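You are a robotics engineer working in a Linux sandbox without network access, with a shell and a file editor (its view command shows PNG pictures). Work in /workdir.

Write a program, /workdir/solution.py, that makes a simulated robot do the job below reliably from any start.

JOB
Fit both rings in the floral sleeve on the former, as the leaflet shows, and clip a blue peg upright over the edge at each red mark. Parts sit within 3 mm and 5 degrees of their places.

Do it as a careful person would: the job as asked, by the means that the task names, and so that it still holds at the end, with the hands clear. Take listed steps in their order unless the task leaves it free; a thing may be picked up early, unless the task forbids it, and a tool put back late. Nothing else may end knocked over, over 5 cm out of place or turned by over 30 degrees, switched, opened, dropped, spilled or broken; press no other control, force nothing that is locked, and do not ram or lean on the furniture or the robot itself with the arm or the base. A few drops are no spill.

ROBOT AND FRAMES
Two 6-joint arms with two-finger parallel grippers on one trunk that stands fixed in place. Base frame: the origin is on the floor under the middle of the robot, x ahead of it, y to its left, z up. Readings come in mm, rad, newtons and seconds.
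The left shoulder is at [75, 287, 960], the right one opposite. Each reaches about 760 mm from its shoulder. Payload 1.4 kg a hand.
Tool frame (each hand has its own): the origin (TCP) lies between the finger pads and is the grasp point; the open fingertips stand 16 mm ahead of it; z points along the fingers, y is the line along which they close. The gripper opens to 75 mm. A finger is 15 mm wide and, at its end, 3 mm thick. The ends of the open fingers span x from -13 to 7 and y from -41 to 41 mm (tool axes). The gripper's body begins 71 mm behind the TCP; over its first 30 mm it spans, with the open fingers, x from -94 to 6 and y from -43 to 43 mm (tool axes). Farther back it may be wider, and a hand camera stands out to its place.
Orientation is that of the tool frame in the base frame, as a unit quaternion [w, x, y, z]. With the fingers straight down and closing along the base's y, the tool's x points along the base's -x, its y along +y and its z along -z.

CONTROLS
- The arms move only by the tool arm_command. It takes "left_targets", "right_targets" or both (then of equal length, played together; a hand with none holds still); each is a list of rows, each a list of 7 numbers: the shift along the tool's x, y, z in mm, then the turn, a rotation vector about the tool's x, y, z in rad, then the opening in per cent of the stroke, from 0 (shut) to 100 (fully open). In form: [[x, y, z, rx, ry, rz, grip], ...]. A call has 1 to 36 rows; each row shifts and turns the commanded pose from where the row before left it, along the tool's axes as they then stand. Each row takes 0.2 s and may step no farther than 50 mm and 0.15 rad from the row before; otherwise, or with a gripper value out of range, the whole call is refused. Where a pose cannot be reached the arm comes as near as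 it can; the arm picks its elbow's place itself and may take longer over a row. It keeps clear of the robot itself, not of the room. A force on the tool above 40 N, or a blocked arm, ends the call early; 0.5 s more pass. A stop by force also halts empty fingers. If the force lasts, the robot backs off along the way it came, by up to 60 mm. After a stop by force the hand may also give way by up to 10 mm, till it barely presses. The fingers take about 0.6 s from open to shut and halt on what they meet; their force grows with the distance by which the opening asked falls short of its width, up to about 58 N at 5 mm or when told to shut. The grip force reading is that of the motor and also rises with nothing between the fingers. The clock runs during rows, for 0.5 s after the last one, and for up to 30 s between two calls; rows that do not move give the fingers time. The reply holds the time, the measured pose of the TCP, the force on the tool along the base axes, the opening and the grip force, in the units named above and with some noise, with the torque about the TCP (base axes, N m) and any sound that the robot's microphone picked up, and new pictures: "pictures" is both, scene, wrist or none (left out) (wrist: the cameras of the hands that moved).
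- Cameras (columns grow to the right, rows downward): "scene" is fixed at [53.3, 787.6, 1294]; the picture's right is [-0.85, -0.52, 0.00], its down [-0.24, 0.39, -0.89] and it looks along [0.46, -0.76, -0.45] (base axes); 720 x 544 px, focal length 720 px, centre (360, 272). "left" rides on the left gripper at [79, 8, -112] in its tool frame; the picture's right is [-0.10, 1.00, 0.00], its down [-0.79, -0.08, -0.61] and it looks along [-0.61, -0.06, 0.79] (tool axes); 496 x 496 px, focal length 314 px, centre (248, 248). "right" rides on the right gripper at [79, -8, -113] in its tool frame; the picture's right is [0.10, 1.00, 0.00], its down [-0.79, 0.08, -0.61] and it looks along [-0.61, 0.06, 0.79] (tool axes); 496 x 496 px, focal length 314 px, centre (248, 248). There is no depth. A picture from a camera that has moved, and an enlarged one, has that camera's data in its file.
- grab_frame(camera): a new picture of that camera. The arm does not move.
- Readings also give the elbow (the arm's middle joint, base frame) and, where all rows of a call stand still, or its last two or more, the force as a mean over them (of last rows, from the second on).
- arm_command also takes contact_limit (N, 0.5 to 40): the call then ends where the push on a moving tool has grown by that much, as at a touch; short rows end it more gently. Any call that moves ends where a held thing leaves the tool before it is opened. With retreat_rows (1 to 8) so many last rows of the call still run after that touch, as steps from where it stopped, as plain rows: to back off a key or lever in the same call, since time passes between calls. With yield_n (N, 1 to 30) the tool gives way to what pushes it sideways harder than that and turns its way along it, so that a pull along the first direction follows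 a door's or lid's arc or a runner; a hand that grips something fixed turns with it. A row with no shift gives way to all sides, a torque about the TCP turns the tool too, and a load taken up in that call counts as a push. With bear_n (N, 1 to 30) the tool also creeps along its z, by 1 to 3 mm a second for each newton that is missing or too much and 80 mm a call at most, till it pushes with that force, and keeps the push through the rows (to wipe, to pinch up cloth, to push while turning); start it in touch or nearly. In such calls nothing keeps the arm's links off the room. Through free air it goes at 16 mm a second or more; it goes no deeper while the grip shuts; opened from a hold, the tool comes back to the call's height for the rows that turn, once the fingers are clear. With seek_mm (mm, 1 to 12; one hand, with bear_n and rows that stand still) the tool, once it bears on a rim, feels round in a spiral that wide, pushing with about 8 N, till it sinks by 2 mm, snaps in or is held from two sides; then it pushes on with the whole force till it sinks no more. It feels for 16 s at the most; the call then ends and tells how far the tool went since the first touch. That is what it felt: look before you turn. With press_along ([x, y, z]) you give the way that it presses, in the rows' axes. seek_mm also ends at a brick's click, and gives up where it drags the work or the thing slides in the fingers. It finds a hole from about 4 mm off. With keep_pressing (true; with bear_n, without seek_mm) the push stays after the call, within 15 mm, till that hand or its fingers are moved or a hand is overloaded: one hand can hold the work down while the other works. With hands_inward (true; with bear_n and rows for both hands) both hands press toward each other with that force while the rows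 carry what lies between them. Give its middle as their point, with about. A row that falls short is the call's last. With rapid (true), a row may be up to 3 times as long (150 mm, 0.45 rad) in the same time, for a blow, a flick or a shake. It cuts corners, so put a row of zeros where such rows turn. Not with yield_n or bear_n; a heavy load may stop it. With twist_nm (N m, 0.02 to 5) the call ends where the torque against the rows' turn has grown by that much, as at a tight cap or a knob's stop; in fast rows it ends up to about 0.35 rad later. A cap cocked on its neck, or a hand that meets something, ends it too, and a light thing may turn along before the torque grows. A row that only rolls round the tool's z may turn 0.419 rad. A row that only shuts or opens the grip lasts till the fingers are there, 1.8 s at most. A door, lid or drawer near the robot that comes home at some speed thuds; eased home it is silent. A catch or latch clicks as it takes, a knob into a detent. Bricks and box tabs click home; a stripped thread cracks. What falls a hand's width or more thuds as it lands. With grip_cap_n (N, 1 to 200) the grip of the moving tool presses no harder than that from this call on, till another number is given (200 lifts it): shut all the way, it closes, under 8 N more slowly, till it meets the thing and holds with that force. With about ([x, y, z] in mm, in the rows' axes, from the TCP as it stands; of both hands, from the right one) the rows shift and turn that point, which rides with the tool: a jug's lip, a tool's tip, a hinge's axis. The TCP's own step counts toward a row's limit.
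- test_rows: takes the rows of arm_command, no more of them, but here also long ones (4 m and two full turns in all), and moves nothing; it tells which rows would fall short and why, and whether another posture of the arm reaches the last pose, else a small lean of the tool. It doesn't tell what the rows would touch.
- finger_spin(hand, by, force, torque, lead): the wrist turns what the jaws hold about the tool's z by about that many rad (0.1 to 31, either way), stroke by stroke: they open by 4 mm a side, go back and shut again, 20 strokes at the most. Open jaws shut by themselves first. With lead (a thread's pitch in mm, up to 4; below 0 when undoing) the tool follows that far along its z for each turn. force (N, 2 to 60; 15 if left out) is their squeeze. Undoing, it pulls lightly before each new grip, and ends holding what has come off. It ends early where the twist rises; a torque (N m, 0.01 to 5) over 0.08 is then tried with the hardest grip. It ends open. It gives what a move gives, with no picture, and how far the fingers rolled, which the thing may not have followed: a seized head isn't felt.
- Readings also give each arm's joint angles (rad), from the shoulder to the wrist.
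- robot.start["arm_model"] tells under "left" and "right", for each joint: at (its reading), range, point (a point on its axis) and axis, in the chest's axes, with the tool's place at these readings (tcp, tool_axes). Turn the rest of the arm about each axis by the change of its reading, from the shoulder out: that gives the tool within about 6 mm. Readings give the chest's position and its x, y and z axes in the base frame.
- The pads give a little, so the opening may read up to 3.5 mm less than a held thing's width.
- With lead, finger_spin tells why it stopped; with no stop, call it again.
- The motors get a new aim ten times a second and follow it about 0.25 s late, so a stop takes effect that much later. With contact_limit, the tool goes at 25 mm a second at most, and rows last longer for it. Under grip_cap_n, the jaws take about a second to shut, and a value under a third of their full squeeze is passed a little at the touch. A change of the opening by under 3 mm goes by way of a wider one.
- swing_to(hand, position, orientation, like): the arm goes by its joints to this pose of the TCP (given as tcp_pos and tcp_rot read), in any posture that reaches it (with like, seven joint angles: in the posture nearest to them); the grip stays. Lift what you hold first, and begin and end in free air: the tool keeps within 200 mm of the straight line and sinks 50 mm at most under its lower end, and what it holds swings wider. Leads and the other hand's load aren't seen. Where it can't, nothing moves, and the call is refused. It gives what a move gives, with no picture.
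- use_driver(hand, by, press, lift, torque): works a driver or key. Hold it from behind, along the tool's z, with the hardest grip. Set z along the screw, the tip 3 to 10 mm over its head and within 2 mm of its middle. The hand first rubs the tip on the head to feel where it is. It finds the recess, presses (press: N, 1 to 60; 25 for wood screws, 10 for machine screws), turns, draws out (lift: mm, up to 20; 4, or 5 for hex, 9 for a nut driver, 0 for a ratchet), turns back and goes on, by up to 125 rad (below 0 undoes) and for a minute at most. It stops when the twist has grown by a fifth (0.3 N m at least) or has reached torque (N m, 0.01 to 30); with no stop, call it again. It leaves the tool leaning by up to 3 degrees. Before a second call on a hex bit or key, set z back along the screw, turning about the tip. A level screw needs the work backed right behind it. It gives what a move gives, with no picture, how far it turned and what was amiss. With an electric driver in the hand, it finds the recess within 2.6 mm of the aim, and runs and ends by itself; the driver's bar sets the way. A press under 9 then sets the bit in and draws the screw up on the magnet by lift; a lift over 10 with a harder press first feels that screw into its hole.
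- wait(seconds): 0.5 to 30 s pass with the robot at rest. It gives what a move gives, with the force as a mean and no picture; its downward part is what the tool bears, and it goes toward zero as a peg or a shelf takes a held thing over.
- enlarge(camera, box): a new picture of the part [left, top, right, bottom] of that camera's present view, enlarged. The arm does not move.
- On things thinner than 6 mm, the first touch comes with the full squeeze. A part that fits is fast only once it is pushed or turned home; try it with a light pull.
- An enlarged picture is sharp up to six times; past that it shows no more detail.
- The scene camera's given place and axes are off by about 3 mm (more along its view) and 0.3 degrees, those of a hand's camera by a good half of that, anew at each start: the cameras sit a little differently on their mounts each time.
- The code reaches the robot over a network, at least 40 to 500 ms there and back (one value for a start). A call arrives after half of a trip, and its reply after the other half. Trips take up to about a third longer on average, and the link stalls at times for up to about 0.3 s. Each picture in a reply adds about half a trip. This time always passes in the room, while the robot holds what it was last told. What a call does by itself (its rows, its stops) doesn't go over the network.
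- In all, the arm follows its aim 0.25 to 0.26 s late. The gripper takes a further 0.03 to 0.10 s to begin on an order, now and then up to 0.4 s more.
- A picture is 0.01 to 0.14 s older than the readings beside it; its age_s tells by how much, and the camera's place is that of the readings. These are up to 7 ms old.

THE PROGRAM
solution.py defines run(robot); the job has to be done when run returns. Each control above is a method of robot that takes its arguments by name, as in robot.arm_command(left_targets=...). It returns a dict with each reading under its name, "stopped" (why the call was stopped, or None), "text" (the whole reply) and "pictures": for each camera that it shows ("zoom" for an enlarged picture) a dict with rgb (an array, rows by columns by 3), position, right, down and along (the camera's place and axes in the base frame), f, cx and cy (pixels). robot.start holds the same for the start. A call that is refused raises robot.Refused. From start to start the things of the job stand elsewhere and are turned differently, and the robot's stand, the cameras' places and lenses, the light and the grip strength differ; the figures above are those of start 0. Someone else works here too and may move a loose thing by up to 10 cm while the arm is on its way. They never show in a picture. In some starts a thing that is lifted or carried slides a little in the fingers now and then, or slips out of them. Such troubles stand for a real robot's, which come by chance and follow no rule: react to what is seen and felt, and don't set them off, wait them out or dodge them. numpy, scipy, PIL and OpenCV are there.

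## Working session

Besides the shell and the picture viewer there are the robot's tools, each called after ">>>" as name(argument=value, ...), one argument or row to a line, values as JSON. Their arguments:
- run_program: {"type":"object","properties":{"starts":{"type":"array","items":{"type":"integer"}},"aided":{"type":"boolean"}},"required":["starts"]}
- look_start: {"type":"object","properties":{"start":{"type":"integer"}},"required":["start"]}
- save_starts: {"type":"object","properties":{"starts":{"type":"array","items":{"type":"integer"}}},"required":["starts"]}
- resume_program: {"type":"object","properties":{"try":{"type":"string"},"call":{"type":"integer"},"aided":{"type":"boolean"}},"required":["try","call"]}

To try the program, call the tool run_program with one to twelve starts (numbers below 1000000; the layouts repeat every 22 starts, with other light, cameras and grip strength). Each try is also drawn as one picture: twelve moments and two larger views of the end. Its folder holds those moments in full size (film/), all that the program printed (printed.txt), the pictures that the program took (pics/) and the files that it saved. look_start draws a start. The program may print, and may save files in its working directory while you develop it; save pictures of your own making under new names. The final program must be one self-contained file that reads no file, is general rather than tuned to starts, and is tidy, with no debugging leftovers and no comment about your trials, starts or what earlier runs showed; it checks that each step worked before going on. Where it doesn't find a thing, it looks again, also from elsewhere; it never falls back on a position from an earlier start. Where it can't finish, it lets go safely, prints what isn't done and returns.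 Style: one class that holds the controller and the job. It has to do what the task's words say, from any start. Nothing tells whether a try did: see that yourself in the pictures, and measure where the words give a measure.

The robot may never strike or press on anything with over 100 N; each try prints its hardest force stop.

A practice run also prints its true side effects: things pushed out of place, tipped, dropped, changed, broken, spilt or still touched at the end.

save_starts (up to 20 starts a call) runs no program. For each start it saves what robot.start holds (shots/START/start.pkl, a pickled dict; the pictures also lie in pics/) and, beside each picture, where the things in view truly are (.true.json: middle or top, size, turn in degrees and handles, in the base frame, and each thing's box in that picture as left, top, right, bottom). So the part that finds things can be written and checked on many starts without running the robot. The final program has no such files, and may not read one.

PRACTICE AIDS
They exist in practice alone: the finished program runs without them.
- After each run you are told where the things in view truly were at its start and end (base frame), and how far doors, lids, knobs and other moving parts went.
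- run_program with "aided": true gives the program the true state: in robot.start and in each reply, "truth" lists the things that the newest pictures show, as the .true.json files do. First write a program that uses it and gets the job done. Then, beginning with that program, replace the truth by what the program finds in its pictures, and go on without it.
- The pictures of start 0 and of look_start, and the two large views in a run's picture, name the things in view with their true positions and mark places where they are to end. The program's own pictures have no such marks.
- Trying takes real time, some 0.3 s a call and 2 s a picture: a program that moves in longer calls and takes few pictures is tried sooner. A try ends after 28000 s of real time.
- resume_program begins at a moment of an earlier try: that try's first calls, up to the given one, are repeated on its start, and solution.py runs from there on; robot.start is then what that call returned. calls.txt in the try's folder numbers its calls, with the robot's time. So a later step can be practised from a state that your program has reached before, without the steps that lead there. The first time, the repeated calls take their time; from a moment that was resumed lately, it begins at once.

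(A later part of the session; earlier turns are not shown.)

```bash
cd /workdir && cat core.py
```

```text
from kit import *

HANDS = ('left', 'right')
STROKE = 75.0
STILL = [0.0] * 6
FRICTION = np.array([3.4, 17, 8, 9.5, 5, 5.3]) * 1e-3    # how far each joint trails its command, rad
SOFT_STEP = np.array([2, 1.5, 6, 9, 2.5, 2]) * 1e-3      # a joint trails less in steps smaller than this, rad
PLAY = np.array([4, 1, 1, 1, 2, 2]) * 1e-3               # half the play between motor and link, rad
LOST = np.array([2.6, 0, 0, 0, 0, 0]) * 1e-3             # how much of that a link is first taken to lag by, rad
RUN_UP = 0.016                                           # a turn in which the shoulder is sure to break loose, rad
BOARD_HEIGHT = 750.0                                     # a first guess at a table top; the pictures correct it
NAMES = {'plain': 'plain ring', 'sleeve': 'sleeve', 'spoked': 'spoked ring', 'post': 'post'}


class Trouble(Exception):
    """A step did not work."""


def other(hand):
    return HANDS[hand == 'left']


def found(item, share=0.7, count=25):
    return item.seen >= count and item.share >= share


class Job:
    def __init__(self, robot):
        self.robot = robot
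        self.readings = dict(robot.start)
        self.board = np.eye(4)
        self.world = {}
        self.racked, self.clipped, self.fitted = set(range(9)), {}, set()
        self.turning = 0                       # a turn of the former that has not been measured yet
        self.rested = True                     # whether the readings are those of arms that have come to rest
        self.arms = {}
        for hand in HANDS:
            chain = calibrate_chain(make_chain(robot.start, hand))
            self.arms[hand] = Rec(chain=chain, q=chain.at, aim=chain.at, commanded=chain.tool, sag=np.zeros(6),
                                  play=np.zeros(6), travel=np.zeros(6), overshoot=1.0, grip=100.0,
                                  sightings=[], bodies={}, held=None, load=None, lens=make_view(robot.start['pictures'][hand]))
        self.note(robot.start)
        for arm in self.arms.values():
            arm.mount = inv(forward(arm.chain, arm.q)[0]) @ arm.lens.pose

    # ------------------------------------------------------------ readings and their errors

    def note(self, reply):
        """Takes in a reply; the joint readings are sharpened with the tool's finer position."""
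        self.readings.update(reply)
        for hand, arm in self.arms.items():
            q = np.array(self.readings[hand + '_joint angles'])[JOINTS]
            w, x, y, z = self.readings[hand + '_tcp_rot']
            read = pose(self.readings[hand + '_tcp_pos'], Rotation.from_quat([x, y, z, w]).as_matrix())
            tool, jacobian = forward(arm.chain, q)
            weight = 1 / spread(0.12, 0.05)
            a = jacobian * weight[:, None]
            q = q + np.linalg.solve(a.T @ a + np.eye(6) / 0.5e-3 ** 2, a.T @ (offset(read, tool) * weight))
            change = q - arm.q
            arm.play = np.clip(arm.play + change / PLAY, -1, 1)
            arm.travel = arm.travel + np.where(np.abs(change) > 0.8e-3, np.abs(change), 0)
            arm.q = q
        return reply

    def width(self, hand):
        return self.readings[hand + '_grip_width']

    def posture(self, hand, q, play=None):
        """The tool's pose as read (board frame), and the terms in which the reading's error is modelled."""
        arm = self.arms[hand]
        play = arm.play if play is None else play
        tool, jacobian = forward(arm.chain, q - LOST * play)
        base = carry(tool[:3, 3] - arm.chain.points[0])
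        own = np.kron(np.eye(2), tool[:3, :3])
        load = (carry(tool[:3, :3] @ [-44, 0, -120]) @ jacobian)[2] / 500
        terms = np.c_[jacobian * 2.5 * DEG, base * spread(15, 2), own * spread(3, 1), jacobian * load * DEG,
                      jacobian * (q - arm.chain.at) * 0.7 * DEG, jacobian * (PLAY - LOST) * play]
        to_board = np.kron(np.eye(2), self.board[:3, :3].T)
        return Rec(q=q, pose=inv(self.board) @ tool, terms=to_board @ terms, jacobian=to_board @ jacobian,
                   travel=arm.travel + np.abs(q - arm.q))

    @staticmethod
    def stacked(postures):
        return Rec(**{key: np.array([vars(p)[key] for p in postures]) for key in ('q', 'terms', 'jacobian', 'travel')})

    @staticmethod
    def kinship(a, b):
        """Covariance of the reading errors between two stacks of postures."""
        near = np.exp(-0.5 * ((a.q[:, None] - b.q) ** 2).sum(2) / 0.6 ** 2)
        recent = np.exp(-np.abs(a.travel[:, None] - b.travel) / 0.02) * (0.3 * PLAY) ** 2
        out = (a.jacobian[:, None] * recent[:, :, None]) @ b.jacobian.transpose(0, 2, 1)
        out = (out + near[:, :, None, None] * doubt(1.5, 0.3)).transpose(0, 2, 1, 3).reshape(6 * len(a.q), -1)
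        return out + a.terms.reshape(len(out), -1) @ b.terms.reshape(6 * len(b.q), -1).T

    def learn(self, hand, tool, point, unsure, beyond=np.zeros(6)):
        """Adds a sighting of where the tool truly is; its covariance and a further step are given about that point.

        Earlier sightings from nearby that it plainly contradicts are dropped.
        """
        arm = self.arms[hand]
        here = self.posture(hand, arm.q)
        lever = carry(tool[:3, 3] - point)
        here.error, here.doubt = offset(tool, here.pose) + lever @ beyond, lever @ unsure @ lever.T + doubt(0.1, 0.03)
        surprise = here.error - offset(self.tool(hand), here.pose)
        if surprise @ np.linalg.solve(self.tool_doubt(hand, tool[:3, 3]) + here.doubt, surprise) > 60:
            self.debug('SURPRISE', hand, surprise[:3], surprise[3:] / DEG)
            arm.sightings = [s for s in arm.sightings if np.linalg.norm(s.q - arm.q) > 0.4]
        if len(arm.sightings) >= 40:
            qs = np.array([s.q for s in arm.sightings] + [arm.q])
            gaps = np.linalg.norm(qs[:, None] - qs, axis=2) + np.tril(np.full((len(qs),) * 2, 99.0))
            del arm.sightings[gaps.min(1)[:-4].argmin()]
        arm.sightings.append(here)
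        arm.stack = self.stacked(arm.sightings)
        arm.precision = np.linalg.inv(self.kinship(arm.stack, arm.stack) + block_diag(*[s.doubt for s in arm.sightings]))
        arm.weights = arm.precision @ np.concatenate([s.error for s in arm.sightings])

    def truly(self, hand, here):
        arm = self.arms[hand]
        return nudge(here.pose, self.kinship(self.stacked([here]), arm.stack) @ arm.weights) if arm.sightings else here.pose

    def tool(self, hand):
        """The tool's true pose in the board's frame."""
        return self.truly(hand, self.posture(hand, self.arms[hand].q))

    def tool_doubt(self, hand, point):
        """The covariance of the tool's pose, about that point."""
        arm = self.arms[hand]
        here = self.posture(hand, arm.q)
        unsure = self.kinship(self.stacked([here]), self.stacked([here]))
        if arm.sightings:
            link = self.kinship(self.stacked([here]), arm.stack)
            unsure = unsure - link @ arm.precision @ link.T
        lever = carry(point - self.truly(hand, here)[:3, 3])
        return lever @ unsure @ lever.T

    def solve(self, hand, goal, rounds=2):
        """Joint readings at which the tool truly stands at the goal, with the reach and joint room to spare."""
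        chain = self.arms[hand].chain
        read = goal
        for _ in range(rounds):
            here = self.posture(hand, inverse(chain, self.board @ read)[0], np.zeros(6))
            read = goal @ inv(self.truly(hand, here)) @ here.pose
        return inverse(chain, self.board @ read)

    # ------------------------------------------------------------ planning

    def shoulder(self, hand):
        return apply(inv(self.board), self.arms[hand].chain.points[0])

    def reach(self, hand, *goals):
        """The reach that the arm has to spare at the hardest of the goals; a near joint limit counts too."""
        return min(min(spare, 200 * room) for _, spare, room in (self.solve(hand, goal, 1) for goal in goals))

    def best_tilt(self, hand, goals, low, high):
        """The tilt (from low to high degrees) that suits the goals which a function of it gives, with its cost."""
        options = []
        for tilt in np.arange(low, high + 0.1, 2.0):
            spare = self.reach(hand, *goals(tilt * DEG))
            cost = tilt + 2 * max(tilt - 62, 0) + 2 * max(26 - spare, 0) + 1000 * (spare < 6)
            options.append(Rec(tilt=tilt * DEG, cost=cost))
            if spare > 26:
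                break
        return min(options, key=lambda option: option.cost)

    def lifted(self, hand, goal, height):
        """The goal raised by that height; drawn in and turned to point away from the shoulder if the arm needs it."""
        back = unit((self.shoulder(hand) - goal[:3, 3]) * [1, 1, 0])
        swing = np.clip(wrap(bearing(-back) + np.pi / 2 - bearing(goal[:3, 1])), *np.array([-0.4, 0.4]) * height * DEG)
        options = []
        for ease in np.linspace(0, 1, 9):
            option = pose(goal[:3, 3] + height * (Z + ease * back), turn(Z * ease * swing) @ goal[:3, :3])
            options.append((self.reach(hand, option), option))
            if options[-1][0] > 18:
                break
        return max(options, key=lambda option: option[0])[1]

    def leaned(self, hand, goal, pivot, spare=20.0):
        """The goal, with the fingers tipped up about the pivot till the arm has that reach to spare.

        An arm that is nearly stretched out sways for seconds after a move.
        """
        options = []
        for extra in np.arange(0, 20, 1.0) * DEG:
            option = about(pivot, -goal[:3, 1] * extra) @ goal
            options.append((self.reach(hand, option), option))
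            if options[-1][0] > spare:
                break
        return max(options, key=lambda option: option[0])[1]

    def clearance(self, hand, tool, width, *touched):
        """How near the hand and its load come there to the table and to what they are not meant to touch."""
        arm, width = self.arms[hand], round(width)
        if width not in arm.bodies:
            arm.bodies[width] = thing(hand_body(width, arm.mount), np.eye(4))
        riding = [moved(item, tool @ item.pose) for item in (arm.bodies[width], arm.load) if item]
        return min([apply(a.pose, a.cloud)[:, 2].min() + 12 for a in riding]
                   + [gap(a, b) for a in riding for name, b in self.world.items() if name not in touched])

    def vantage(self, hand, target, aside=0.0, distance=330.0, dip=40 * DEG):
        """A pose from which the hand's camera sees the target below its fingers, as near to that as the arm allows."""
        for ease, stretch in product(np.linspace(0, 1, 11), (80, -100)):
            heading, slope = bearing(target - self.shoulder(hand)) + aside * (1 - ease / 2), dip * (1 - ease / 2)
            axes = tool_axes(heading, 70 * DEG - slope)
            eye = target + (distance + stretch * ease) * (np.sin(slope) * Z - np.cos(slope) * spoke(heading))
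            goal = pose(eye - axes @ self.arms[hand].mount[:3, 3], axes)
            if self.reach(hand, goal) > 20:
                return goal
        raise Trouble('there is no place to look from')

    # ------------------------------------------------------------ moving

    def send(self, hand, rows):
        arm = self.arms[hand]
        for first in range(0, len(rows), 36):
            reply = self.note(self.robot.arm_command(**{hand + '_targets': rows[first:first + 36]}))
            self.rested = False
            self.debug_send(hand, len(rows))
            if reply['stopped']:
                self.debug('STOP', reply['text'])
                arm.commanded, arm.aim = forward(arm.chain, arm.q)[0], arm.q
                self.swing(hand, arm.q)
                raise Trouble(f'the {hand} arm was stopped: {reply["stopped"]}')

    def play(self, hand, aims, shut=False, pause=0, opening=None):
        """Commands these joint angles in turn, with a row or more for each.

        In the same call the fingers may shut first, and open so wide after a pause of so many rows.
        """
        arm = self.arms[hand]
        aims, rows = list(aims), []
        if shut:
            arm.grip = 0
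            rows.append(STILL + [0])
        while aims:
            step = inv(arm.commanded) @ forward(arm.chain, aims[0])[0]
            shift, spin = step[:3, 3].round(1), rotvec(step[:3, :3]).round(3)    # the robot rounds finer rows
            if np.linalg.norm(shift) > 49 or np.linalg.norm(spin) > 0.148:
                aims.insert(0, (arm.aim + aims[0]) / 2)
            else:
                rows.append([*shift.tolist(), *spin.tolist(), arm.grip])
                arm.commanded, arm.aim = arm.commanded @ pose(shift, turn(spin)), aims.pop(0)
        rows += [STILL + [arm.grip]] * pause
        if opening is not None:
            rows.append(STILL + [100 * opening / STROKE])
        self.send(hand, rows)
        arm.grip = rows[-1][-1]

    def swing(self, hand, q):
        """Goes to these joint angles by swing_to, which also fixes what the arm is commanded to."""
        arm = self.arms[hand]
        goal = forward(arm.chain, q)[0]
        x, y, z, w = Rotation.from_matrix(goal[:3, :3]).as_quat()
        self.note(self.robot.swing_to(hand=hand, position=goal[:3, 3].tolist(), orientation=[w, x, y, z],
                                      like=np.insert(q, 2, 0.0).tolist()))
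        arm.commanded, arm.aim, self.rested = goal, q, False

    def follow(self, hand, way_points, pace, **fingers):
        """Runs through joint way points, leading each joint by its friction; pace is mm a row."""
        arm = self.arms[hand]
        self.debug_go(hand, way_points)
        last, steps = arm.q, []
        for q in way_points:
            count = int(np.linalg.norm((forward(arm.chain, q)[1] @ (q - last))[:3]) / pace * 0.9) + 1
            steps += list(np.linspace(last, q, count + 1)[1:])
            last = q
        lead = arm.sag + FRICTION * np.tanh(np.diff([arm.q] + steps, axis=0) / SOFT_STEP)
        self.play(hand, np.clip(steps + lead, *arm.chain.limits.T), **fingers)

    def straight(self, hand, last, *goals):
        """Joint way points along straight lines from a pose through the goals."""
        way_points = []
        for goal in goals:
            step = offset(goal, last)
            count = int(max(np.linalg.norm(step[:3]) / 42, np.linalg.norm(step[3:]) / 0.125)) + 1
            way_points += [self.solve(hand, nudge(last, step * (k + 1) / count))[0] for k in range(count)]
            last = goal
        return way_points

    def go(self, hand, *goals, pace=42.0, **fingers):
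        """Moves along straight lines through the goals."""
        self.follow(hand, self.straight(hand, self.tool(hand), *goals), pace, **fingers)

    def travel(self, hand, goal):
        """Goes up, across and down to the goal, so high that the hand and its load clear everything."""
        start, width = self.tool(hand), self.arms[hand].grip * STROKE / 100
        for height in np.arange(min(start[2, 3], goal[2, 3]), 460, 20):
            up, down = (self.lifted(hand, end, max(height - end[2, 3], 0)) for end in (start, goal))
            step = offset(down, up)
            count = int(np.linalg.norm(step[:3]) / 30 + np.linalg.norm(step[3:]) / 0.3) + 2
            across = np.linspace(self.solve(hand, up)[0], self.solve(hand, down)[0], count)
            if all(self.clearance(hand, self.truly(hand, self.posture(hand, q)), width) > 15 for q in across):
                way_points = self.straight(hand, start, up) + list(across[1:]) + self.straight(hand, down, goal)
                return self.follow(hand, way_points, 45.0)
        raise Trouble('there is no free way')

    def rise(self, hand, height, pace=12.0, **fingers):
        """Moves straight up or down with the three joints that work in the arm's upright plane."""
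        arm = self.arms[hand]
        tool = self.tool(hand)
        goal = raised(tool, height)
        if height > 0:
            goal = self.leaned(hand, goal, apply(goal, CORNER), min(self.reach(hand, tool) - 1, 12))
        steps = np.linspace(0, offset(goal, tool), int(abs(height) / pace) + 2)
        qs = np.array([self.solve(hand, nudge(tool, step))[0] for step in steps])
        self.follow(hand, arm.q + (qs[1:] - qs[0]) * [0, 1, 1, 1, 0, 0], pace, **fingers)

    def hover(self, hand, goal, height):
        """The pose at that height over the goal from which the tool sinks onto it with its shoulder running."""
        above = raised(goal, height)
        outward = unit((goal[:3, 3] - self.shoulder(hand)) * [1, 1, 0])
        low, high, farther = (self.solve(hand, place, 1)[0][1] for place in (goal, above, pose(outward) @ above))
        return pose(outward * np.clip((low + RUN_UP - high) / (farther - high), -3, 3)) @ above

    def sink(self, hand, goal, point):
        """Lowers a point of the tool from its hover to its goal in one move, and returns how far off it ends.

        A joint that sticks spoils the height, so the shoulder is always made to run too.
        """
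        arm = self.arms[hand]
        q, play = arm.q - [0, RUN_UP, 0, 0, 0, 0], np.r_[arm.play[0], -1, 1, -1, arm.play[4:]]
        aim, weight = raised(goal, arm.overshoot), 1 / spread([1, 1, 0.1], 1)
        for _ in range(3):
            here = self.posture(hand, q, play)
            tool = self.truly(hand, here)
            rates = (carry(tool[:3, :3] @ point) @ here.jacobian)[:, 2:4] * weight[:, None]
            q[2:4] += np.linalg.lstsq(rates, offset(aim @ pose(point), tool @ pose(point)) * weight, rcond=None)[0]
        arm.sag[1:4] = 0
        self.follow(hand, [q], pace=4.5, pause=2)
        self.debug_sunk(hand, goal, point)
        error = apply(self.tool(hand), point) - apply(goal, point)
        arm.overshoot = np.clip(arm.overshoot - 0.35 * np.clip(error[2], -3, 3), -3, 4)
        return error

    def settle(self, hand, goal, within, point=(0, 0, 0), axes=np.eye(3), tries=5):
        """Brings a point of the tool to its goal by small moves; within is a spread along the axes.

        The shoulder's lift is the roughest joint, so it is left still where the others can do the work.
        Returns whether the point has come near its goal.
        """
        arm = self.arms[hand]
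        scale, sag = np.kron(np.eye(2), axes.T) / within[:, None], arm.sag

        def error_after(change):
            tool = self.truly(hand, self.posture(hand, arm.q + change, np.clip(arm.play + change / PLAY, -1, 1)))
            return scale @ offset(goal @ pose(point), tool @ pose(point))

        for attempt in range(tries + 1):
            change = np.zeros(6)
            error = error_after(change)
            if np.abs(error).max() < 1 or attempt == tries:
                self.debug_settled(hand, attempt, error * within)
                near = np.abs(error).max() < 1.5
                arm.sag = arm.sag if near else sag
                return near
            rates = scale @ carry(self.tool(hand)[:3, :3] @ point) @ self.posture(hand, arm.q).jacobian
            options = []
            for lift in (0, 1):
                a = rates * [1, lift, 1, 1, 1, 1]
                gain = np.linalg.solve(a.T @ a + np.eye(6) / 0.1 ** 2, a.T)
                options.append((((error - a @ gain @ error) ** 2).sum() + 0.3 * ((a[:, 1] * 3e-3) ** 2).sum(), gain))
            gain = min(options, key=lambda option: option[0])[1]
            for _ in range(6):
                change = change + 0.8 * gain @ error_after(change)
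            aim = arm.q + change
            self.follow(hand, [aim], pace=8.0)
            arm.sag = np.clip(arm.sag + 0.3 * np.clip(aim - arm.q, -0.01, 0.01), -0.03, 0.03)
            self.debug_settle(hand, error, change, change + arm.q - aim)

    def set_grip(self, hand, width):
        arm = self.arms[hand]
        arm.grip = 100 * width / STROKE
        self.send(hand, [STILL + [arm.grip]])

    # ------------------------------------------------------------ looking

    def snap(self, hand, point=None, size=None):
        """A new picture of that hand's camera; with a point, enlarged to show that size around it."""
        if not self.rested:
            self.note(self.robot.wait(seconds=0.5))
            self.rested = True
        if point is None:
            return make_view(self.note(self.robot.grab_frame(camera=hand))['pictures'][hand])
        arm = self.arms[hand]
        camera = self.tool(hand) @ arm.mount
        half = np.clip(arm.lens.f * size / 2 / apply(inv(camera), point)[2], arm.lens.size.min() / 12, arm.lens.size.min() / 2)
        middle = np.clip(project(arm.lens, camera, point), half, arm.lens.size - half)
        box = [int(n) for n in np.r_[middle - half, middle + half]]
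        return make_view(self.note(self.robot.enlarge(camera=hand, box=box))['pictures']['zoom'])

    def camera(self, hand):
        """That hand's camera as expected, with what rides in front of it."""
        arm = self.arms[hand]
        place = self.tool(hand) @ arm.mount
        screens = [thing(hand_solids(self.width(hand)), np.eye(4))] + [arm.load] * (arm.held is not None)
        return Rec(pose=place, doubt=self.tool_doubt(hand, place[:3, 3]) + doubt(0.5, 0.15),
                   screens=[reframed(s, inv(arm.mount)) for s in screens])

    def carried(self, hand):
        """What that hand holds, in the board's frame."""
        return reframed(self.arms[hand].load, self.tool(hand))

    def match(self, hand, view, camera, things):
        """Fits the named things to a picture; the other things only hide."""
        screens = [item for name, item in self.world.items() if name not in things]
        screens.append(thing(hand_solids(self.width(other(hand)) + 2), self.tool(other(hand))))
        if self.arms[other(hand)].held is not None and 'load' not in things:
            screens.append(self.carried(other(hand)))
        result = fit(view, camera, list(things.values()), screens)
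        result.things = dict(zip(things, result.things))
        return result

    def look(self, hand, point=None, size=None, view=None):
        """Takes a picture and learns from it where the hands, the things and what is held truly are."""
        arm = self.arms[hand]
        view, expected, result = view or self.snap(hand, point, size), self.camera(hand), None
        for stray, slack in ((1, 1), (9, 50)):
            camera = moved(expected, expected.pose, expected.doubt * stray)
            things = {name: moved(item, item.pose, item.doubt + item.slack * slack) for name, item in self.world.items()}
            trial = self.match(hand, view, camera, things)
            self.debug_look(hand, view, trial)
            if result is None or trial.score > result.score + 0.08:
                result, prior = trial, camera
                self.debug_wide(stray > 1)
            if result.score > 0.6:
                break
        result.view, result.good = view, result.score > 0.42
        if result.good:
            self.learn(hand, result.camera.pose @ inv(arm.mount), result.camera.pose[:3, 3], *evidence(prior, result.camera))
        for name, item in result.things.items():
            if result.good and found(item, 0.55):
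                self.world[name] = item
            else:
                self.world[name].seen, self.world[name].share = item.seen, item.share * result.good
        result.camera.doubt = np.zeros((6, 6))
        result.camera.screens = result.camera.screens[:1]
        for holder in HANDS:
            if self.arms[holder].held is not None and (result.good or holder == hand):
                self.track(holder, hand, result)
        return result

    def track(self, holder, hand, result):
        """Finds what a hand holds in a picture, and shares out the news between the hand's pose and its hold."""
        arm = self.arms[holder]
        load = self.carried(holder)
        place, stray = self.tool(hand) @ arm.mount, 0
        if holder != hand:
            place, stray = result.camera.pose, self.tool_doubt(holder, load.pose[:3, 3]) + doubt(0.2, 0.1)
        # A thing's size in the picture tells little of how far off it is.
        sight = np.r_[load.pose[:3, 3] - place[:3, 3], 0, 0, 0] * 0.4 / load.radius
        camera, seen = moved(result.camera, place, np.outer(sight, sight)), None
        slid = reframed(moved(arm.load, arm.load.pose, arm.load.slide), self.tool(holder)).doubt
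        for slack in (load.slack, load.slack + slid):
            expected = moved(load, load.pose, load.doubt + slack + stray)
            trial = self.match(hand, result.view, camera, {'load': expected})
            if seen is None or trial.score > best.score + 0.08 and trial.things['load'].share > 0.75:
                self.debug_slid(seen is not None)
                best, seen, prior = trial, trial.things['load'], expected
            if seen.share > 0.7:
                break
        self.debug_look(hand, result.view, best, load)
        if found(seen, 0.55, 15):
            if holder != hand:
                hold, (unsure, beyond) = prior.doubt - stray, evidence(prior, seen)
                self.learn(holder, seen.pose @ inv(arm.load.pose), seen.pose[:3, 3], unsure + hold, beyond)
                gain = hold @ np.linalg.inv(prior.doubt)
                seen.doubt = hold - gain @ (prior.doubt - seen.doubt) @ gain.T
            arm.load = reframed(seen, inv(self.tool(holder)))
        arm.load.seen, arm.load.share = seen.seen, seen.share

    def calibrate_camera(self, hand, view):
        """Finds where the camera sits on its mount from the open fingers in its picture."""
        arm = self.arms[hand]
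        camera = Rec(pose=arm.mount, doubt=doubt(2.5, 0), screens=[])
        result = fit(view, camera, [thing(finger_contours(self.width(hand)), np.eye(4))])
        self.debug('mount', hand, result.camera.pose[:3, 3], arm.mount[:3, 3], result.score)
        if found(result.things[0]):
            arm.mount = result.camera.pose
        return found(result.things[0])
```

```bash
cd /workdir && cat job.py && cat dev.py
```

```text
    # ------------------------------------------------------------ finding things

    def furnish(self):
        """The kit as it is laid out on its board."""
        flat = doubt([0.3, 0.3, 0], [0, 0, 0.2])
        self.world = {'board': thing(board_solids(), np.eye(4)),
                      'former': thing(former_solids(), np.eye(4), doubt([0.5, 0.5, 0], [0, 0, 1]), flat),
                      'plain': thing(ring_solids(False), pose(PLAIN_REST), doubt([1, 1, 0], 0), flat),
                      'spoked': thing(ring_solids(True), pose(SPOKED_REST), doubt([1, 1, 0], [0, 0, 1]), flat)}
        self.world.update({slot: thing(peg_solids(PEG_ON_RAIL), racked_peg(slot)) for slot in range(9)})

    def board_from(self, hand, view):
        """Looks for the board in a picture, beginning at its row of blue pegs."""
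        arm = self.arms[hand]
        eye = forward(arm.chain, arm.q)[0] @ arm.mount
        rack = np.mean(PEG_SLOTS, 0)
        for pixels in blue_patches(view):
            points = cast(view, eye, pixels, BOARD_HEIGHT + rack[2])
            along = np.linalg.eigh(np.cov(points[:, :2].T))[1][:, 1]
            ends = np.percentile(points[:, :2] @ along, [1, 99])
            if not 150 < ends[1] - ends[0] < 450:
                continue
            middle = points.mean(0) + np.r_[along, 0] * (ends.mean() - points.mean(0)[:2] @ along)
            facing = wrap(bearing(along) + np.pi / 2, np.pi)
            for yaw in facing + np.array([0, -7, 7, 180]) * DEG:
                place = inv(pose(middle, yaw=yaw) @ pose(-rack)) @ eye
                lever = carry(place[:3, 3] - rack)
                camera = Rec(pose=place, doubt=lever @ doubt(12, 3) @ lever.T, screens=self.camera(hand).screens)
                result = fit(view, camera, list(self.world.values()))
                self.debug_look(hand, view, result)
                if found(result.things[0], 0.72, 200) and found(result.things[1], 0.8, 150):
                    yaw = yaw_of(eye @ inv(result.camera.pose))
                    self.board = pose(eye[:3, 3], yaw=yaw) @ pose(-result.camera.pose[:3, 3])
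                    self.learn(hand, result.camera.pose @ inv(arm.mount), result.camera.pose[:3, 3], result.camera.doubt)
                    return True
        return False

    def register(self, hand):
        """Ties the second arm's readings to the board; its first picture may lie far from where it is expected."""
        arm = self.arms[hand]
        for aside, distance in ((0, 480), (-15, 420), (15, 520)):
            self.go(hand, self.vantage(hand, np.array([-40, 0, 40.0]), aside * DEG, distance))
            view, camera = self.snap(hand), self.camera(hand)
            for pan, nod in sorted(product((0, -6, 6), (0, -6, 6)), key=np.linalg.norm):
                seed = moved(camera, camera.pose @ pose(axes=turn(np.array([nod, pan, 0]) * DEG)))
                result = self.match(hand, view, seed, self.world)
                self.debug_look(hand, view, result)
                if found(result.things['board'], 0.72, 150) and found(result.things['former'], 0.8, 120):
                    self.learn(hand, result.camera.pose @ inv(arm.mount), result.camera.pose[:3, 3], result.camera.doubt)
                    return view
        raise Trouble(f'the {hand} camera does not find the board')

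    def survey(self):
        """Finds the board, and ties both arms to it."""
        def scan(hand, y, heading):
            place = pose([330, y, BOARD_HEIGHT + 280], tool_axes(heading * DEG, 15 * DEG))
            self.swing(hand, inverse(self.arms[hand].chain, place)[0])
            return self.snap(hand)

        self.furnish()
        for arm in self.arms.values():
            arm.sightings.clear()
        calibrated = self.calibrate_camera('left', scan('left', 330, 0))
        for y, heading in ((-300, 10), (-340, 25), (-380, -5), (-200, 25), (-200, -15)):
            view = scan('right', y, heading)
            self.calibrate_camera('right', view)
            if self.board_from('right', view):
                break
        else:
            raise Trouble('the board is not found')
        view = self.register('left')
        if not calibrated:
            self.calibrate_camera('left', view)
        self.world['sleeve'] = thing(sleeve_solids(), pose(SLEEVE_REST), doubt([3, 3, 0], 0), doubt([0.3, 0.3, 0], 0))

    def sweep(self, hand, name, sight, radius):
        """Searches a picture for a thing that is not where it was: on the former, and on the board within that radius."""
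        item = self.world[name]
        grid = np.array(list(product(np.arange(-radius, radius + 1, 45.0), repeat=2)))
        height, unsure = (0, doubt([18, 18, 0], 0)) if name == 'sleeve' else (9, doubt([18, 18, 6], [4, 4, 0]))
        places = [(Z * HOME[name], doubt(4, [4, 4, 0]))]
        for x, y in grid[np.argsort(np.linalg.norm(grid, axis=1))]:
            place = item.pose[:3, 3] * [1, 1, 0] + [x, y, height]
            if np.hypot(x, y) < radius + 15 and np.hypot(*place[:2]) > 90:
                places.append((place, unsure))
        best = None
        for place, unsure in places:
            for yaw in np.array([0, 40, 80] if name == 'spoked' else [0]) * DEG:
                seed = moved(item, pose(place, yaw=yaw_of(item.pose) + yaw), unsure + doubt(0, [0, 0, 10 * (name == 'spoked')]))
                trial = self.match(hand, sight.view, sight.camera, {name: seed})
                if found(trial.things[name], 0.7, 100) and (best is None or trial.score > best.score):
                    best = trial
            if best and best.things[name].share > 0.93:
                break
        if best:
            self.debug_look(hand, sight.view, best)
            self.debug('FOUND', name, best.things[name].pose[:3, 3], lean_of(best.things[name].pose) / DEG)
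            self.world[name] = best.things[name]
        return best is not None

    def locate(self, hand, name):
        """Looks at a loose thing, and for it if it has been moved."""
        for aside, distance, radius in ((0, 400, 135), (20, 470, 180), (-20, 520, 270)):
            target = self.world[name].pose[:3, 3] * [1, 1, 0] + Z * 40
            self.travel(hand, self.vantage(hand, target, aside * DEG, distance, 45 * DEG))
            sight = self.look(hand)
            if sight.good and (found(self.world[name], 0.8, 100) or self.sweep(hand, name, sight, radius)):
                return
        raise Trouble(f'the {NAMES[name]} is not found')

    # ------------------------------------------------------------ picking up and setting down

    def descend(self, hand, goal, within, axes):
        """Comes straight down to just over the goal, and eases the finger tips onto it."""
        self.rise(hand, goal[2, 3] - self.tool(hand)[2, 3] + 2, pace=6)
        self.settle(hand, goal, within, CORNER, axes)

    def check_grip(self, hand, name, low, high):
        """Checks that the shut fingers have met something of that width."""
        self.debug('grip', self.width(hand), self.readings[hand + '_finger_force'])
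        if not low < self.width(hand) < high:
            raise Trouble(f'the fingers missed the {NAMES.get(name, "peg")}')

    def hold(self, hand, name, load, slack, slide, origin):
        """Records what the hand now holds (given in the tool's frame), how far it may slide, and where it came from."""
        arm = self.arms[hand]
        del self.world[name]
        lever = carry(load.pose[:3, 3] - CORNER)
        arm.held, arm.load, load.slack, load.slide = name, load, slack, lever @ slide @ lever.T
        arm.origin, arm.held_width = origin, self.width(hand)
        self.unsure_hold(hand, 1.2, 2.5)

    def unsure_hold(self, hand, shift, turn_deg):
        """Allows for the held thing having slid or turned between the finger tips."""
        load = self.arms[hand].load
        lever = carry(load.pose[:3, 3] - CORNER)
        load.doubt = lever @ doubt(shift, turn_deg) @ lever.T

    def take(self, hand, name, grasp, opening, widths):
        """Comes down on a thing from above, looks whether all is still in its place, and shuts the fingers on it."""
        self.arms[hand].grip = 100 * opening / STROKE
        before = self.world[name].pose
        self.travel(hand, raised(grasp, 55))
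        for height in (22, 0):
            self.look(hand)
            item = self.world[name]
            if not found(item, 0.62) or np.linalg.norm(item.pose[:3, 3] - before[:3, 3]) > 8:
                raise Trouble(f'the {NAMES[name]} has moved')
            if 'sleeve' in self.world and self.world['sleeve'].seen > 60 and not found(self.world['sleeve'], 0.4):
                raise Trouble('the sleeve has moved')
            goal = pose(item.pose[:3, 3] - before[:3, 3]) @ grasp
            if height:
                self.go(hand, raised(goal, height), pace=20)
        axes = tool_axes(bearing(goal[:3, 1]) - np.pi / 2, 0)
        self.settle(hand, raised(goal, 18), spread([2, 1.5, 6], 2), CORNER, axes)
        self.descend(hand, goal, spread([2, 1.5, 1.2], 1.5), axes)
        self.set_grip(hand, 0)
        self.check_grip(hand, name, *widths)
        tool = self.tool(hand)
        sideways = ((apply(tool, CORNER) - apply(goal, CORNER)) @ tool[:3, 1]) * tool[:3, 1]
        self.hold(hand, name, reframed(moved(item, pose(sideways) @ item.pose), inv(tool)), doubt(0.3, 0.3), doubt(3.5, 6), tool)

    def let_go(self, hand, opening):
        arm = self.arms[hand]
        self.world[arm.held], arm.held, arm.load = self.carried(hand), None, None
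        self.set_grip(hand, opening)

    def watch(self, hand, point, size, own=True):
        """Looks at what the hand holds with the other hand's camera, and with its own where asked or needed."""
        seen = False
        for eye in (hand, other(hand)) if own else (other(hand), hand):
            if eye != hand or not seen:
                self.look(eye, *((None, None) if eye == hand else (point, size)))
                seen |= found(self.arms[hand].load, 0.55, 15)
        if not seen:
            raise Trouble(f'the {NAMES.get(self.arms[hand].held, "peg")} is not seen in the fingers')

    def carrying_tilt(self, hand, radius, height, depth):
        """The least tilt of a pinch on a round edge that can be brought to that height on the former, and its heading."""
        headings = bearing(-self.shoulder(hand)) - np.array([35, 30, 25, 20]) * DEG
        body, former = hand_body(9, self.arms[hand].mount), self.world['former']
        body, posts = thing(body, np.eye(4)), thing(former.solids[2:], former.pose)
        for tilt, heading in product(np.arange(30, 80, 2) * DEG, headings):
            tool = rim_pinch(radius, height, depth, heading, tilt)
            if self.reach(hand, tool) > 22 and gap(moved(body, tool), posts) > 7:
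                return tilt, heading
        return 80 * DEG, headings[0]

    def rim_grasp(self, hand, name, radius, height, depth, tilts):
        """A pinch on a round thing's edge that is within reach and clear of its neighbours."""
        place = self.world[name].pose
        toward = bearing(place[:3, 3] - self.shoulder(hand)) - yaw_of(place)
        best = None
        for tilt in np.arange(min(tilts), tilts[1] + 1e-3, 3 * DEG):
            for aside in np.array([-12, -24, 0, -36, 12, -48, -60, -72]) * DEG:
                grasp = place @ rim_pinch(radius, height, depth, toward + aside, tilt)
                sunk = max(-apply(grasp, CORNER)[2], 0)
                grasp = raised(grasp, sunk)
                if self.reach(hand, grasp, raised(grasp, 55)) > 9:
                    room = min(self.clearance(hand, raised(grasp, 2 * (sunk > 0)), 22, name), 6)
                    if best is None or room > best[0] + 0.5:
                        best = room, grasp
            if best and best[0] >= 6:
                break
        if best is None or best[0] < 0.5:
            raise Trouble(f'the {NAMES[name]} cannot be reached')
        self.debug('plan', name, np.array(tilts) / DEG, best[0], np.arccos(-best[1][2, 2]) / DEG)
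        return best[1]

    def line_up(self, hand, goal, within, point, size):
        """Watches the held ring or sleeve and corrects the hand, till it stands at the pose that goal gives."""
        arm = self.arms[hand]
        for attempt in range(7):
            self.settle(hand, goal(), 0.75 * within, arm.load.pose[:3, 3])
            self.watch(hand, point, size, own=attempt % 3 == 0)
            error = offset(goal() @ arm.load.pose, self.carried(hand).pose)
            self.debug('lower', error[:3], error[3:] / DEG)
            if (np.abs(error) < within * (1 + attempt / 8)).all():
                return
        raise Trouble(f'the {NAMES[arm.held]} does not line up')

    def lower_round(self, hand, heading, height):
        """Carries the held ring or sleeve over the former's posts and down round them, nearly to that height.

        Returns the function that gives the tool's pose for a height of the part.
        """
        arm = self.arms[hand]

        def stage(z):
            load, middle = self.carried(hand).pose, self.world['former'].pose[:3, 3] + Z * z
            tool = pose(middle, turn(np.cross(load[:3, 2], Z)) @ load[:3, :3]) @ inv(arm.load.pose)
            tool = about(middle, Z * wrap(heading + np.pi / 2 - bearing(tool[:3, 1]))) @ tool
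            return self.leaned(hand, tool, middle, np.interp(z - height, (0, 40), (8, 20)))

        above = POST_TOP + 35
        start = self.carried(hand).pose[:3, 3]
        self.rise(hand, 25)
        self.go(hand, self.leaned(hand, raised(self.tool(hand), above - start[2] - 25), start + Z * above), stage(above))
        self.unsure_hold(hand, 1.5, 5)
        self.watch(hand, Z * 150, 420)
        self.go(hand, stage(above - 15), stage(100), stage(height + 12), pace=25)
        self.watch(hand, Z * 60, 260)
        return stage

    def set_down(self, hand, stage, height, within, point, size):
        """Lines the held part up at that height and lowers it home; where it lands on an edge, it is slid off it."""
        arm = self.arms[hand]
        home = HOME[arm.held]
        drawn_in = pose(1.0 * unit(self.shoulder(hand) * [1, 1, 0]))    # the hand strays outward as it sinks
        self.line_up(hand, lambda: drawn_in @ stage(height), within, point, size)
        self.rise(hand, home - 3.5 - self.carried(hand).pose[2, 3], pace=4)
        for _ in range(4):
            self.watch(hand, point, size, own=False)
            error = offset(stage(home) @ arm.load.pose, self.carried(hand).pose)
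            self.debug('seated', error[:3], error[3:] / DEG)
            if np.hypot(*error[:2]) < 2.2 and error[2] > -2.2:
                return
            self.settle(hand, stage(home - 1), spread([1, 1, 2.5], [1.5, 1.5, 4]), arm.load.pose[:3, 3], tries=2)

    # ------------------------------------------------------------ the rings and the sleeve

    def in_place(self, name, shift=2.6, lean=2.5):
        """Whether the last look found that part at its place on the former."""
        item = self.world[name]
        error = item.pose[:3, 3] + item.pose[:3, 2] * SLEEVE_HEIGHT / 2 * (name == 'sleeve')
        error = error - self.world['former'].pose[:3, 3] - Z * (HOME[name] + SLEEVE_HEIGHT / 2 * (name == 'sleeve'))
        self.debug('placed', name, error, lean_of(item.pose) / DEG, item.seen, item.share)
        return found(item, 0.55) and np.linalg.norm(error) < shift and lean_of(item.pose) < lean * DEG

    def confirm(self, hand, name, point, size):
        """Looks whether a part that was let go has come to its place."""
        for _ in range(2):
            self.look(hand, point, size)
            if self.in_place(name):
                return self.fitted.add(name)
        raise Trouble(f'the {NAMES[name]} is not in its place')

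    def fit_plain_ring(self):
        """Drops the plain ring round the former's step."""
        hand = 'left'
        tilt, heading = self.carrying_tilt(hand, RING, STEP_TOP + 7, 5)
        self.travel('right', self.vantage('right', Z * 80, 28 * DEG, 420))
        self.look('right')
        if self.arms[hand].held is None:
            self.locate(hand, 'sleeve')
            self.locate(hand, 'plain')
            if self.in_place('plain'):
                return self.fitted.add('plain')
            self.take(hand, 'plain', self.rim_grasp(hand, 'plain', RING, 0, 5, (tilt, 58 * DEG)), 22, (0.8, 4))
        stage = self.lower_round(hand, heading, STEP_TOP + 7.5)
        self.line_up(hand, lambda: stage(STEP_TOP + 7.5), spread([1, 1, 2], [0.9, 0.9, 5]), Z * 60, 260)
        self.let_go(hand, 9)
        self.world['plain'] = moved(self.world['plain'], raised(self.world['former'].pose, HOME['plain'] + 1),
                                    doubt([1, 1, 2], [1.5, 1.5, 0]))
        self.go(hand, self.leaned(hand, raised(self.tool(hand), 140), self.tool(hand)[:3, 3] + Z * 140), pace=30)
        self.confirm('right', 'plain', Z * 30, 220)

    def fit_sleeve(self):
        """Stands the sleeve on the former's ledge, round the plain ring."""
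        hand = 'left'
        tilt, heading = self.carrying_tilt(hand, SLEEVE, RIM + 10, 8)
        if self.arms[hand].held is None:
            self.locate(hand, 'sleeve')
            if self.in_place('sleeve'):
                return self.fitted.add('sleeve')
            grasp = self.rim_grasp(hand, 'sleeve', SLEEVE - 0.3, SLEEVE_HEIGHT, 8, (tilt, 72 * DEG))
            self.take(hand, 'sleeve', grasp, 16, (-1, 3))
        stage = self.lower_round(hand, heading, LEDGE + 9)
        self.set_down(hand, stage, LEDGE + 9, spread([1, 1, 2], [0.9, 0.9, 5]), Z * 70, 260)
        self.let_go(hand, 12)
        self.world['sleeve'].doubt = doubt(1, [1, 1, 0])
        self.world['sleeve'].slack = doubt([0.4, 0.4, 0.2], [0.1, 0.1, 0])
        self.rise(hand, 25)
        self.confirm('right', 'sleeve', Z * 70, 260)

    def hub_grasp(self, hand, seat):
        """A pinch on the spoked ring's hub with which it is best brought to its seat."""
        rest, facing = self.world['spoked'].pose, bearing(-self.shoulder(hand)) - yaw_of(seat)
        best, most = None, -np.inf
        for tilt, aside in product(range(26, 61, 2), (-5, 0, 5, -10)):
            hold = pinch(Z * 3.0, facing + aside * DEG, tilt * DEG)
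            spare = min(self.reach(hand, raised(seat @ hold, 10)), 24)
            if spare > most + 1 and self.reach(hand, rest @ hold) > 9 and self.clearance(hand, rest @ hold, 54, 'spoked') > 2:
                best, most = rest @ hold, spare
        if best is None:
            raise Trouble('the spoked ring cannot be reached')
        self.debug('hold', np.arccos(-best[2, 2]) / DEG, most)
        return best

    def fit_spoked_ring(self):
        """Lays the spoked ring in the sleeve's top, hub up, with its spokes in the posts' notches."""
        hand = 'right'
        arm = self.arms[hand]

        def seat(ring, z=SEAT):
            former = self.world['former'].pose
            middle = (former[:3, 3] + apply(self.world['sleeve'].pose, Z * SLEEVE_HEIGHT)) / 2
            return pose([*middle[:2], z], yaw=yaw_of(ring.pose) + wrap(yaw_of(former) - yaw_of(ring.pose), 120 * DEG))

        def stage(z):
            place = seat(self.carried(hand), z)
            return self.leaned(hand, place @ inv(arm.load.pose), place[:3, 3], np.interp(z - SEAT, (12, 45), (8, 20)))

        self.world.pop('plain', None)
        self.travel('left', self.vantage('left', Z * RIM, -8 * DEG, 400, 36 * DEG))
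        self.look('left')
        if arm.held is None:
            self.locate(hand, 'spoked')
            self.take(hand, 'spoked', self.hub_grasp(hand, seat(self.world['spoked'])), 54, (35, 42))
        self.rise(hand, 25)
        start = self.carried(hand).pose[:3, 3]
        lift = max(SEAT + 50 - start[2], 0)
        self.go(hand, self.leaned(hand, raised(self.tool(hand), lift), start + Z * lift), stage(SEAT + 45))
        self.unsure_hold(hand, 1.5, 3)
        self.watch(hand, Z * (RIM + 20), 260)
        self.go(hand, stage(SEAT + 20), pace=12)
        self.set_down(hand, stage, SEAT + 12, spread([0.9, 0.9, 3], 1.1), Z * RIM, 220)
        self.let_go(hand, 52)
        self.world['spoked'].doubt = doubt(1, 1)
        self.world['sleeve'].doubt = doubt([1, 1, 0.5], [0.5, 0.5, 0])
        self.rise(hand, 30)
        self.confirm('left', 'spoked', Z * RIM, 220)
        ring = self.world['spoked']
        ring.pose = ring.pose @ pose(yaw=120 * DEG * round((yaw_of(self.world['former'].pose) - yaw_of(ring.pose)) / (120 * DEG)))
import pickle, base64, zlib, time as _time, traceback
from PIL import Image as _Image
np.set_printoptions(precision=2, suppress=True, linewidth=220)
_n=[0]; SAVE=False
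_log=open('log.txt','w',buffering=1)
def _debug(self,*a):
    print(f'[{self.robot.count} t{self.readings.get("time_s",0):.0f}]',*[round(float(x),2) if isinstance(x,(float,np.floating)) else x for x in a],file=_log)
Job.debug=_debug
_last=[None,None]
def _debug_look(self, hand, view, result, load=None):
    if load is None or _last[0] is not view:
        _n[0]+=1; _last[0]=view; _last[1]=view.rgb.copy()
    im=_last[1]
    if result.edges is not None:
        for p,h in zip(result.edges.pixel.round().astype(int).clip(0,np.array(im.shape[1::-1])-1),result.edges.hit): im[p[1],p[0]]=((0,255,0) if load is None else (255,255,0)) if h else (255,0,255)
    _Image.fromarray(im[::-1,::-1]).save(f'L{_n[0]:03d}_{hand[0]}.jpg',quality=90,subsampling=0)
    items=result.things.items() if isinstance(result.things,dict) else zip(self.world,result.things)
    e=offset(result.camera.pose@inv(self.arms[hand].mount),self.tool(hand)) if load is None else offset(result.things['load'].pose,load.pose)
    self.debug(f'  L{_n[0]}{hand[0]} sc{result.score:.2f} {e[:3].round(1)}{(e[3:]/DEG).round(1)}',' '.join(f'{k}:{t.seen}/{t.share:.2f}' for k,t in items if t.seen and (isinstance(k,str) or t.doubt.any())))
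Job.debug_look=_debug_look
Job.verbose=False
def _debug_settle(self,hand,error,change,done):
    if self.verbose: self.debug('    s',error.round(1),(change*1000).round(1),(done*1000).round(1),'sag',(self.arms[hand].sag*1000).round(0))
Job.debug_settle=_debug_settle
Job.debug_settled=lambda self,hand,n,e: self.debug('   settled',n,e[:3].round(1),(e[3:]/DEG).round(1))
def skeleton(j,hand,q):
    ch=j.arms[hand].chain; m=np.eye(4); pts=[]
    for p,ax,an in zip(ch.points,ch.axes,q-ch.at):
        pts.append(apply(m,p)); m=m@about(p,ax*an)
    T=j.truly(hand,j.posture(hand,q)); pts=apply(inv(j.board),pts)
    wrist=apply(T,ch.wrist)
    sp=[(p,45) for p in np.linspace(pts[2],pts[3],8)]+[(p,50) for p in np.linspace(pts[3],wrist,3)]+[(p,45) for p in np.linspace(wrist,apply(T,[-44,0,-110]),4)]
    sp+=[(apply(T,c),r) for c,r in (((-44,0,-86),62),((-22,0,-40),45),((0,0,0),24),((86,0,-122),22))]
    return np.array([np.r_[p,r] for p,r in sp])
def arm_gap(j,hand,q):
    a,b=skeleton(j,hand,q),skeleton(j,other(hand),j.arms[other(hand)].q)
    return (np.linalg.norm(a[:,None,:3]-b[:,:3],axis=2)-a[:,3:]-b[:,3]).min()
Job.checks=False
def _debug_go(self,hand,qs):
    if not self.checks or len(qs)<2: return
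    ch=self.arms[hand].chain
    p=np.array([inverse(ch,forward(ch,q)[0])[1:] for q in qs]).min(0)
    who=' '.join(f.name for f in traceback.extract_stack()[-5:-2])
    if p[0]<3 or p[1]<0.02: self.debug('UNREACH',hand,p.round(2),who)
    if self.world and self.arms[hand].sightings:
        c=[self.clearance(hand,self.truly(hand,self.posture(hand,q)),max(self.width(hand),self.arms[hand].grip*0.75)) for q in qs]
        if min(c)<10: self.debug('NEAR',hand,np.round(c).astype(int).tolist(),who)
        g=min(arm_gap(self,hand,q) for q in qs)
        if g<45: self.debug('ARMS',hand,round(g),who)
Job.debug_go=_debug_go
_sends=open('sends.txt','w',buffering=1)
def _debug_send(self,hand,n):
    a=self.arms[hand]; print(self.robot.count,int(hand=='right'),n,self.readings['time_s'],*a.aim.round(5),*a.q.round(5),*self.readings[hand+'_contact_force'],*self.readings[hand+'_ft_torque'],file=_sends)
Job.debug_send=_debug_send
class Counted:
    def __init__(s,robot,count=0): s._r=robot; s.count=count; s.start=robot.start; s.Refused=robot.Refused; s.truth={}
    def __getattr__(s,n):
        f=getattr(s._r,n)
        def g(*a,**k):
            s.count+=1
            return f(*a,**k)
        return g
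def save(j,tag):
    d=dict(vars(j)); r=d.pop('robot'); d['readings']={k:v for k,v in d['readings'].items() if k not in('pictures','truth')}
    for a in j.arms.values(): a.lens=Rec(f=a.lens.f,centre=a.lens.centre,size=a.lens.size); a.bodies={}
    open(f'state_{r.count}_{tag}.pkl','wb').write(pickle.dumps((r.count,d))); j.debug('=== saved',tag)
def restore(robot,blob):
    count,d=pickle.loads(zlib.decompress(base64.b64decode(blob)))
    j=Job.__new__(Job); vars(j).update(d); j.robot=Counted(robot,count)
    return j
def begin(robot):
    return restore(robot,STATE) if STATE else Job(Counted(robot))
Job.debug_slid=lambda self,yes: yes and self.debug('SLID')
def _debug_step(self,step):
    if SAVE and self.world and hasattr(self.robot,'_r'): save(self,f'before_{step[0].__name__}')
    self.debug('#####',step[0].__name__,*step[1:])
Job.debug_step=_debug_step
Job.debug_wide=lambda self,yes: yes and self.debug('WIDE')
def _truth(j,t):
    t=t.get('things',[]) if isinstance(t,dict) else t
    d={x['name']:x for x in t}
    if 'spoked ring' not in d or d['spoked ring']['centre'][2]<880: return
    c=np.array(d['spoked ring']['centre']); yaw=d['spoked ring']['yaw']
    f=yaw_of(j.world['spoked'].pose) if 'spoked' in j.world else 0
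    pegs=sorted((int(round((wrap(bearing(np.array(x['centre'])-c)-f)/DEG-20)/40))%9,x['centre'][2]-905.5) for x in t if x['name']=='blue peg' and x['centre'][2]>880)
    line=f"TRUE sleeve {d.get('floral sleeve',{}).get('centre')} ring {c} "+' '.join(f'{k}:{z:+.1f}' for k,z in pegs)
    if line!=_tl[0]: j.debug(line)
    _tl[0]=line
    if 'floral sleeve' in d: _tl[1]=d['floral sleeve']['centre'][2]
_tl=['',829]
_note=Job.note
def _note2(self,reply):
    if 'heard' in reply: self.debug('HEARD',reply['heard'],' '.join(f.name for f in traceback.extract_stack()[-7:-2]))
    if reply.get('truth') and self.world: _truth(self,reply['truth'])
    return _note(self,reply)
Job.note=_note2

def _debug_sunk(self,hand,goal,point):
    a=self.arms[hand]; T=self.tool(hand); e=offset(T@pose(point),goal@pose(point)); ax=tool_axes(bearing(goal[:3,1])-np.pi/2,0)
    self.debug('SUNK',hand,'ahead,side,up',np.array([-ax[:,0]@e[:3],ax[:,1]@e[:3],e[2]]).round(1),(ax.T@e[3:]/DEG).round(1),'spare',round(inverse(a.chain,forward(a.chain,a.q)[0])[1]),'trail',((a.aim-a.q)*1e3).round())
Job.debug_sunk=_debug_sunk

def things(j):
    t=j.readings.get('truth',[]); return t.get('things',[]) if isinstance(t,dict) else t
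def levers(j):
    t=things(j); r=[x for x in t if x['name']=='spoked ring']
    if not r or r[0]['centre'][2]<880 or 'spoked' not in j.world: return {}
    c=np.array(r[0]['centre']); f=(r[0]['yaw']+90)*DEG
    return dict(sorted((int(round((wrap(bearing(np.array(x['pivot'])-c)-f)/DEG-20)/40))%9,x['now']) for x in t if x['name']=='blue peg lever' and x['pivot'][2]>880 and np.linalg.norm((x['pivot']-c)[:2])<90))
_lv=['']
_note3=Job.note
def _note4(self,reply):
    r=_note3(self,reply)
    if reply.get('truth') and self.world:
        line=' '.join(f'{k}:{a}' for k,a in levers(self).items() if a<14.6)
        if line and line!=_lv[0]: self.debug('LEVERS',line,'|',' '.join(f.name for f in traceback.extract_stack()[-6:-2])); _lv[0]=line
    return r
Job.note=_note4
```

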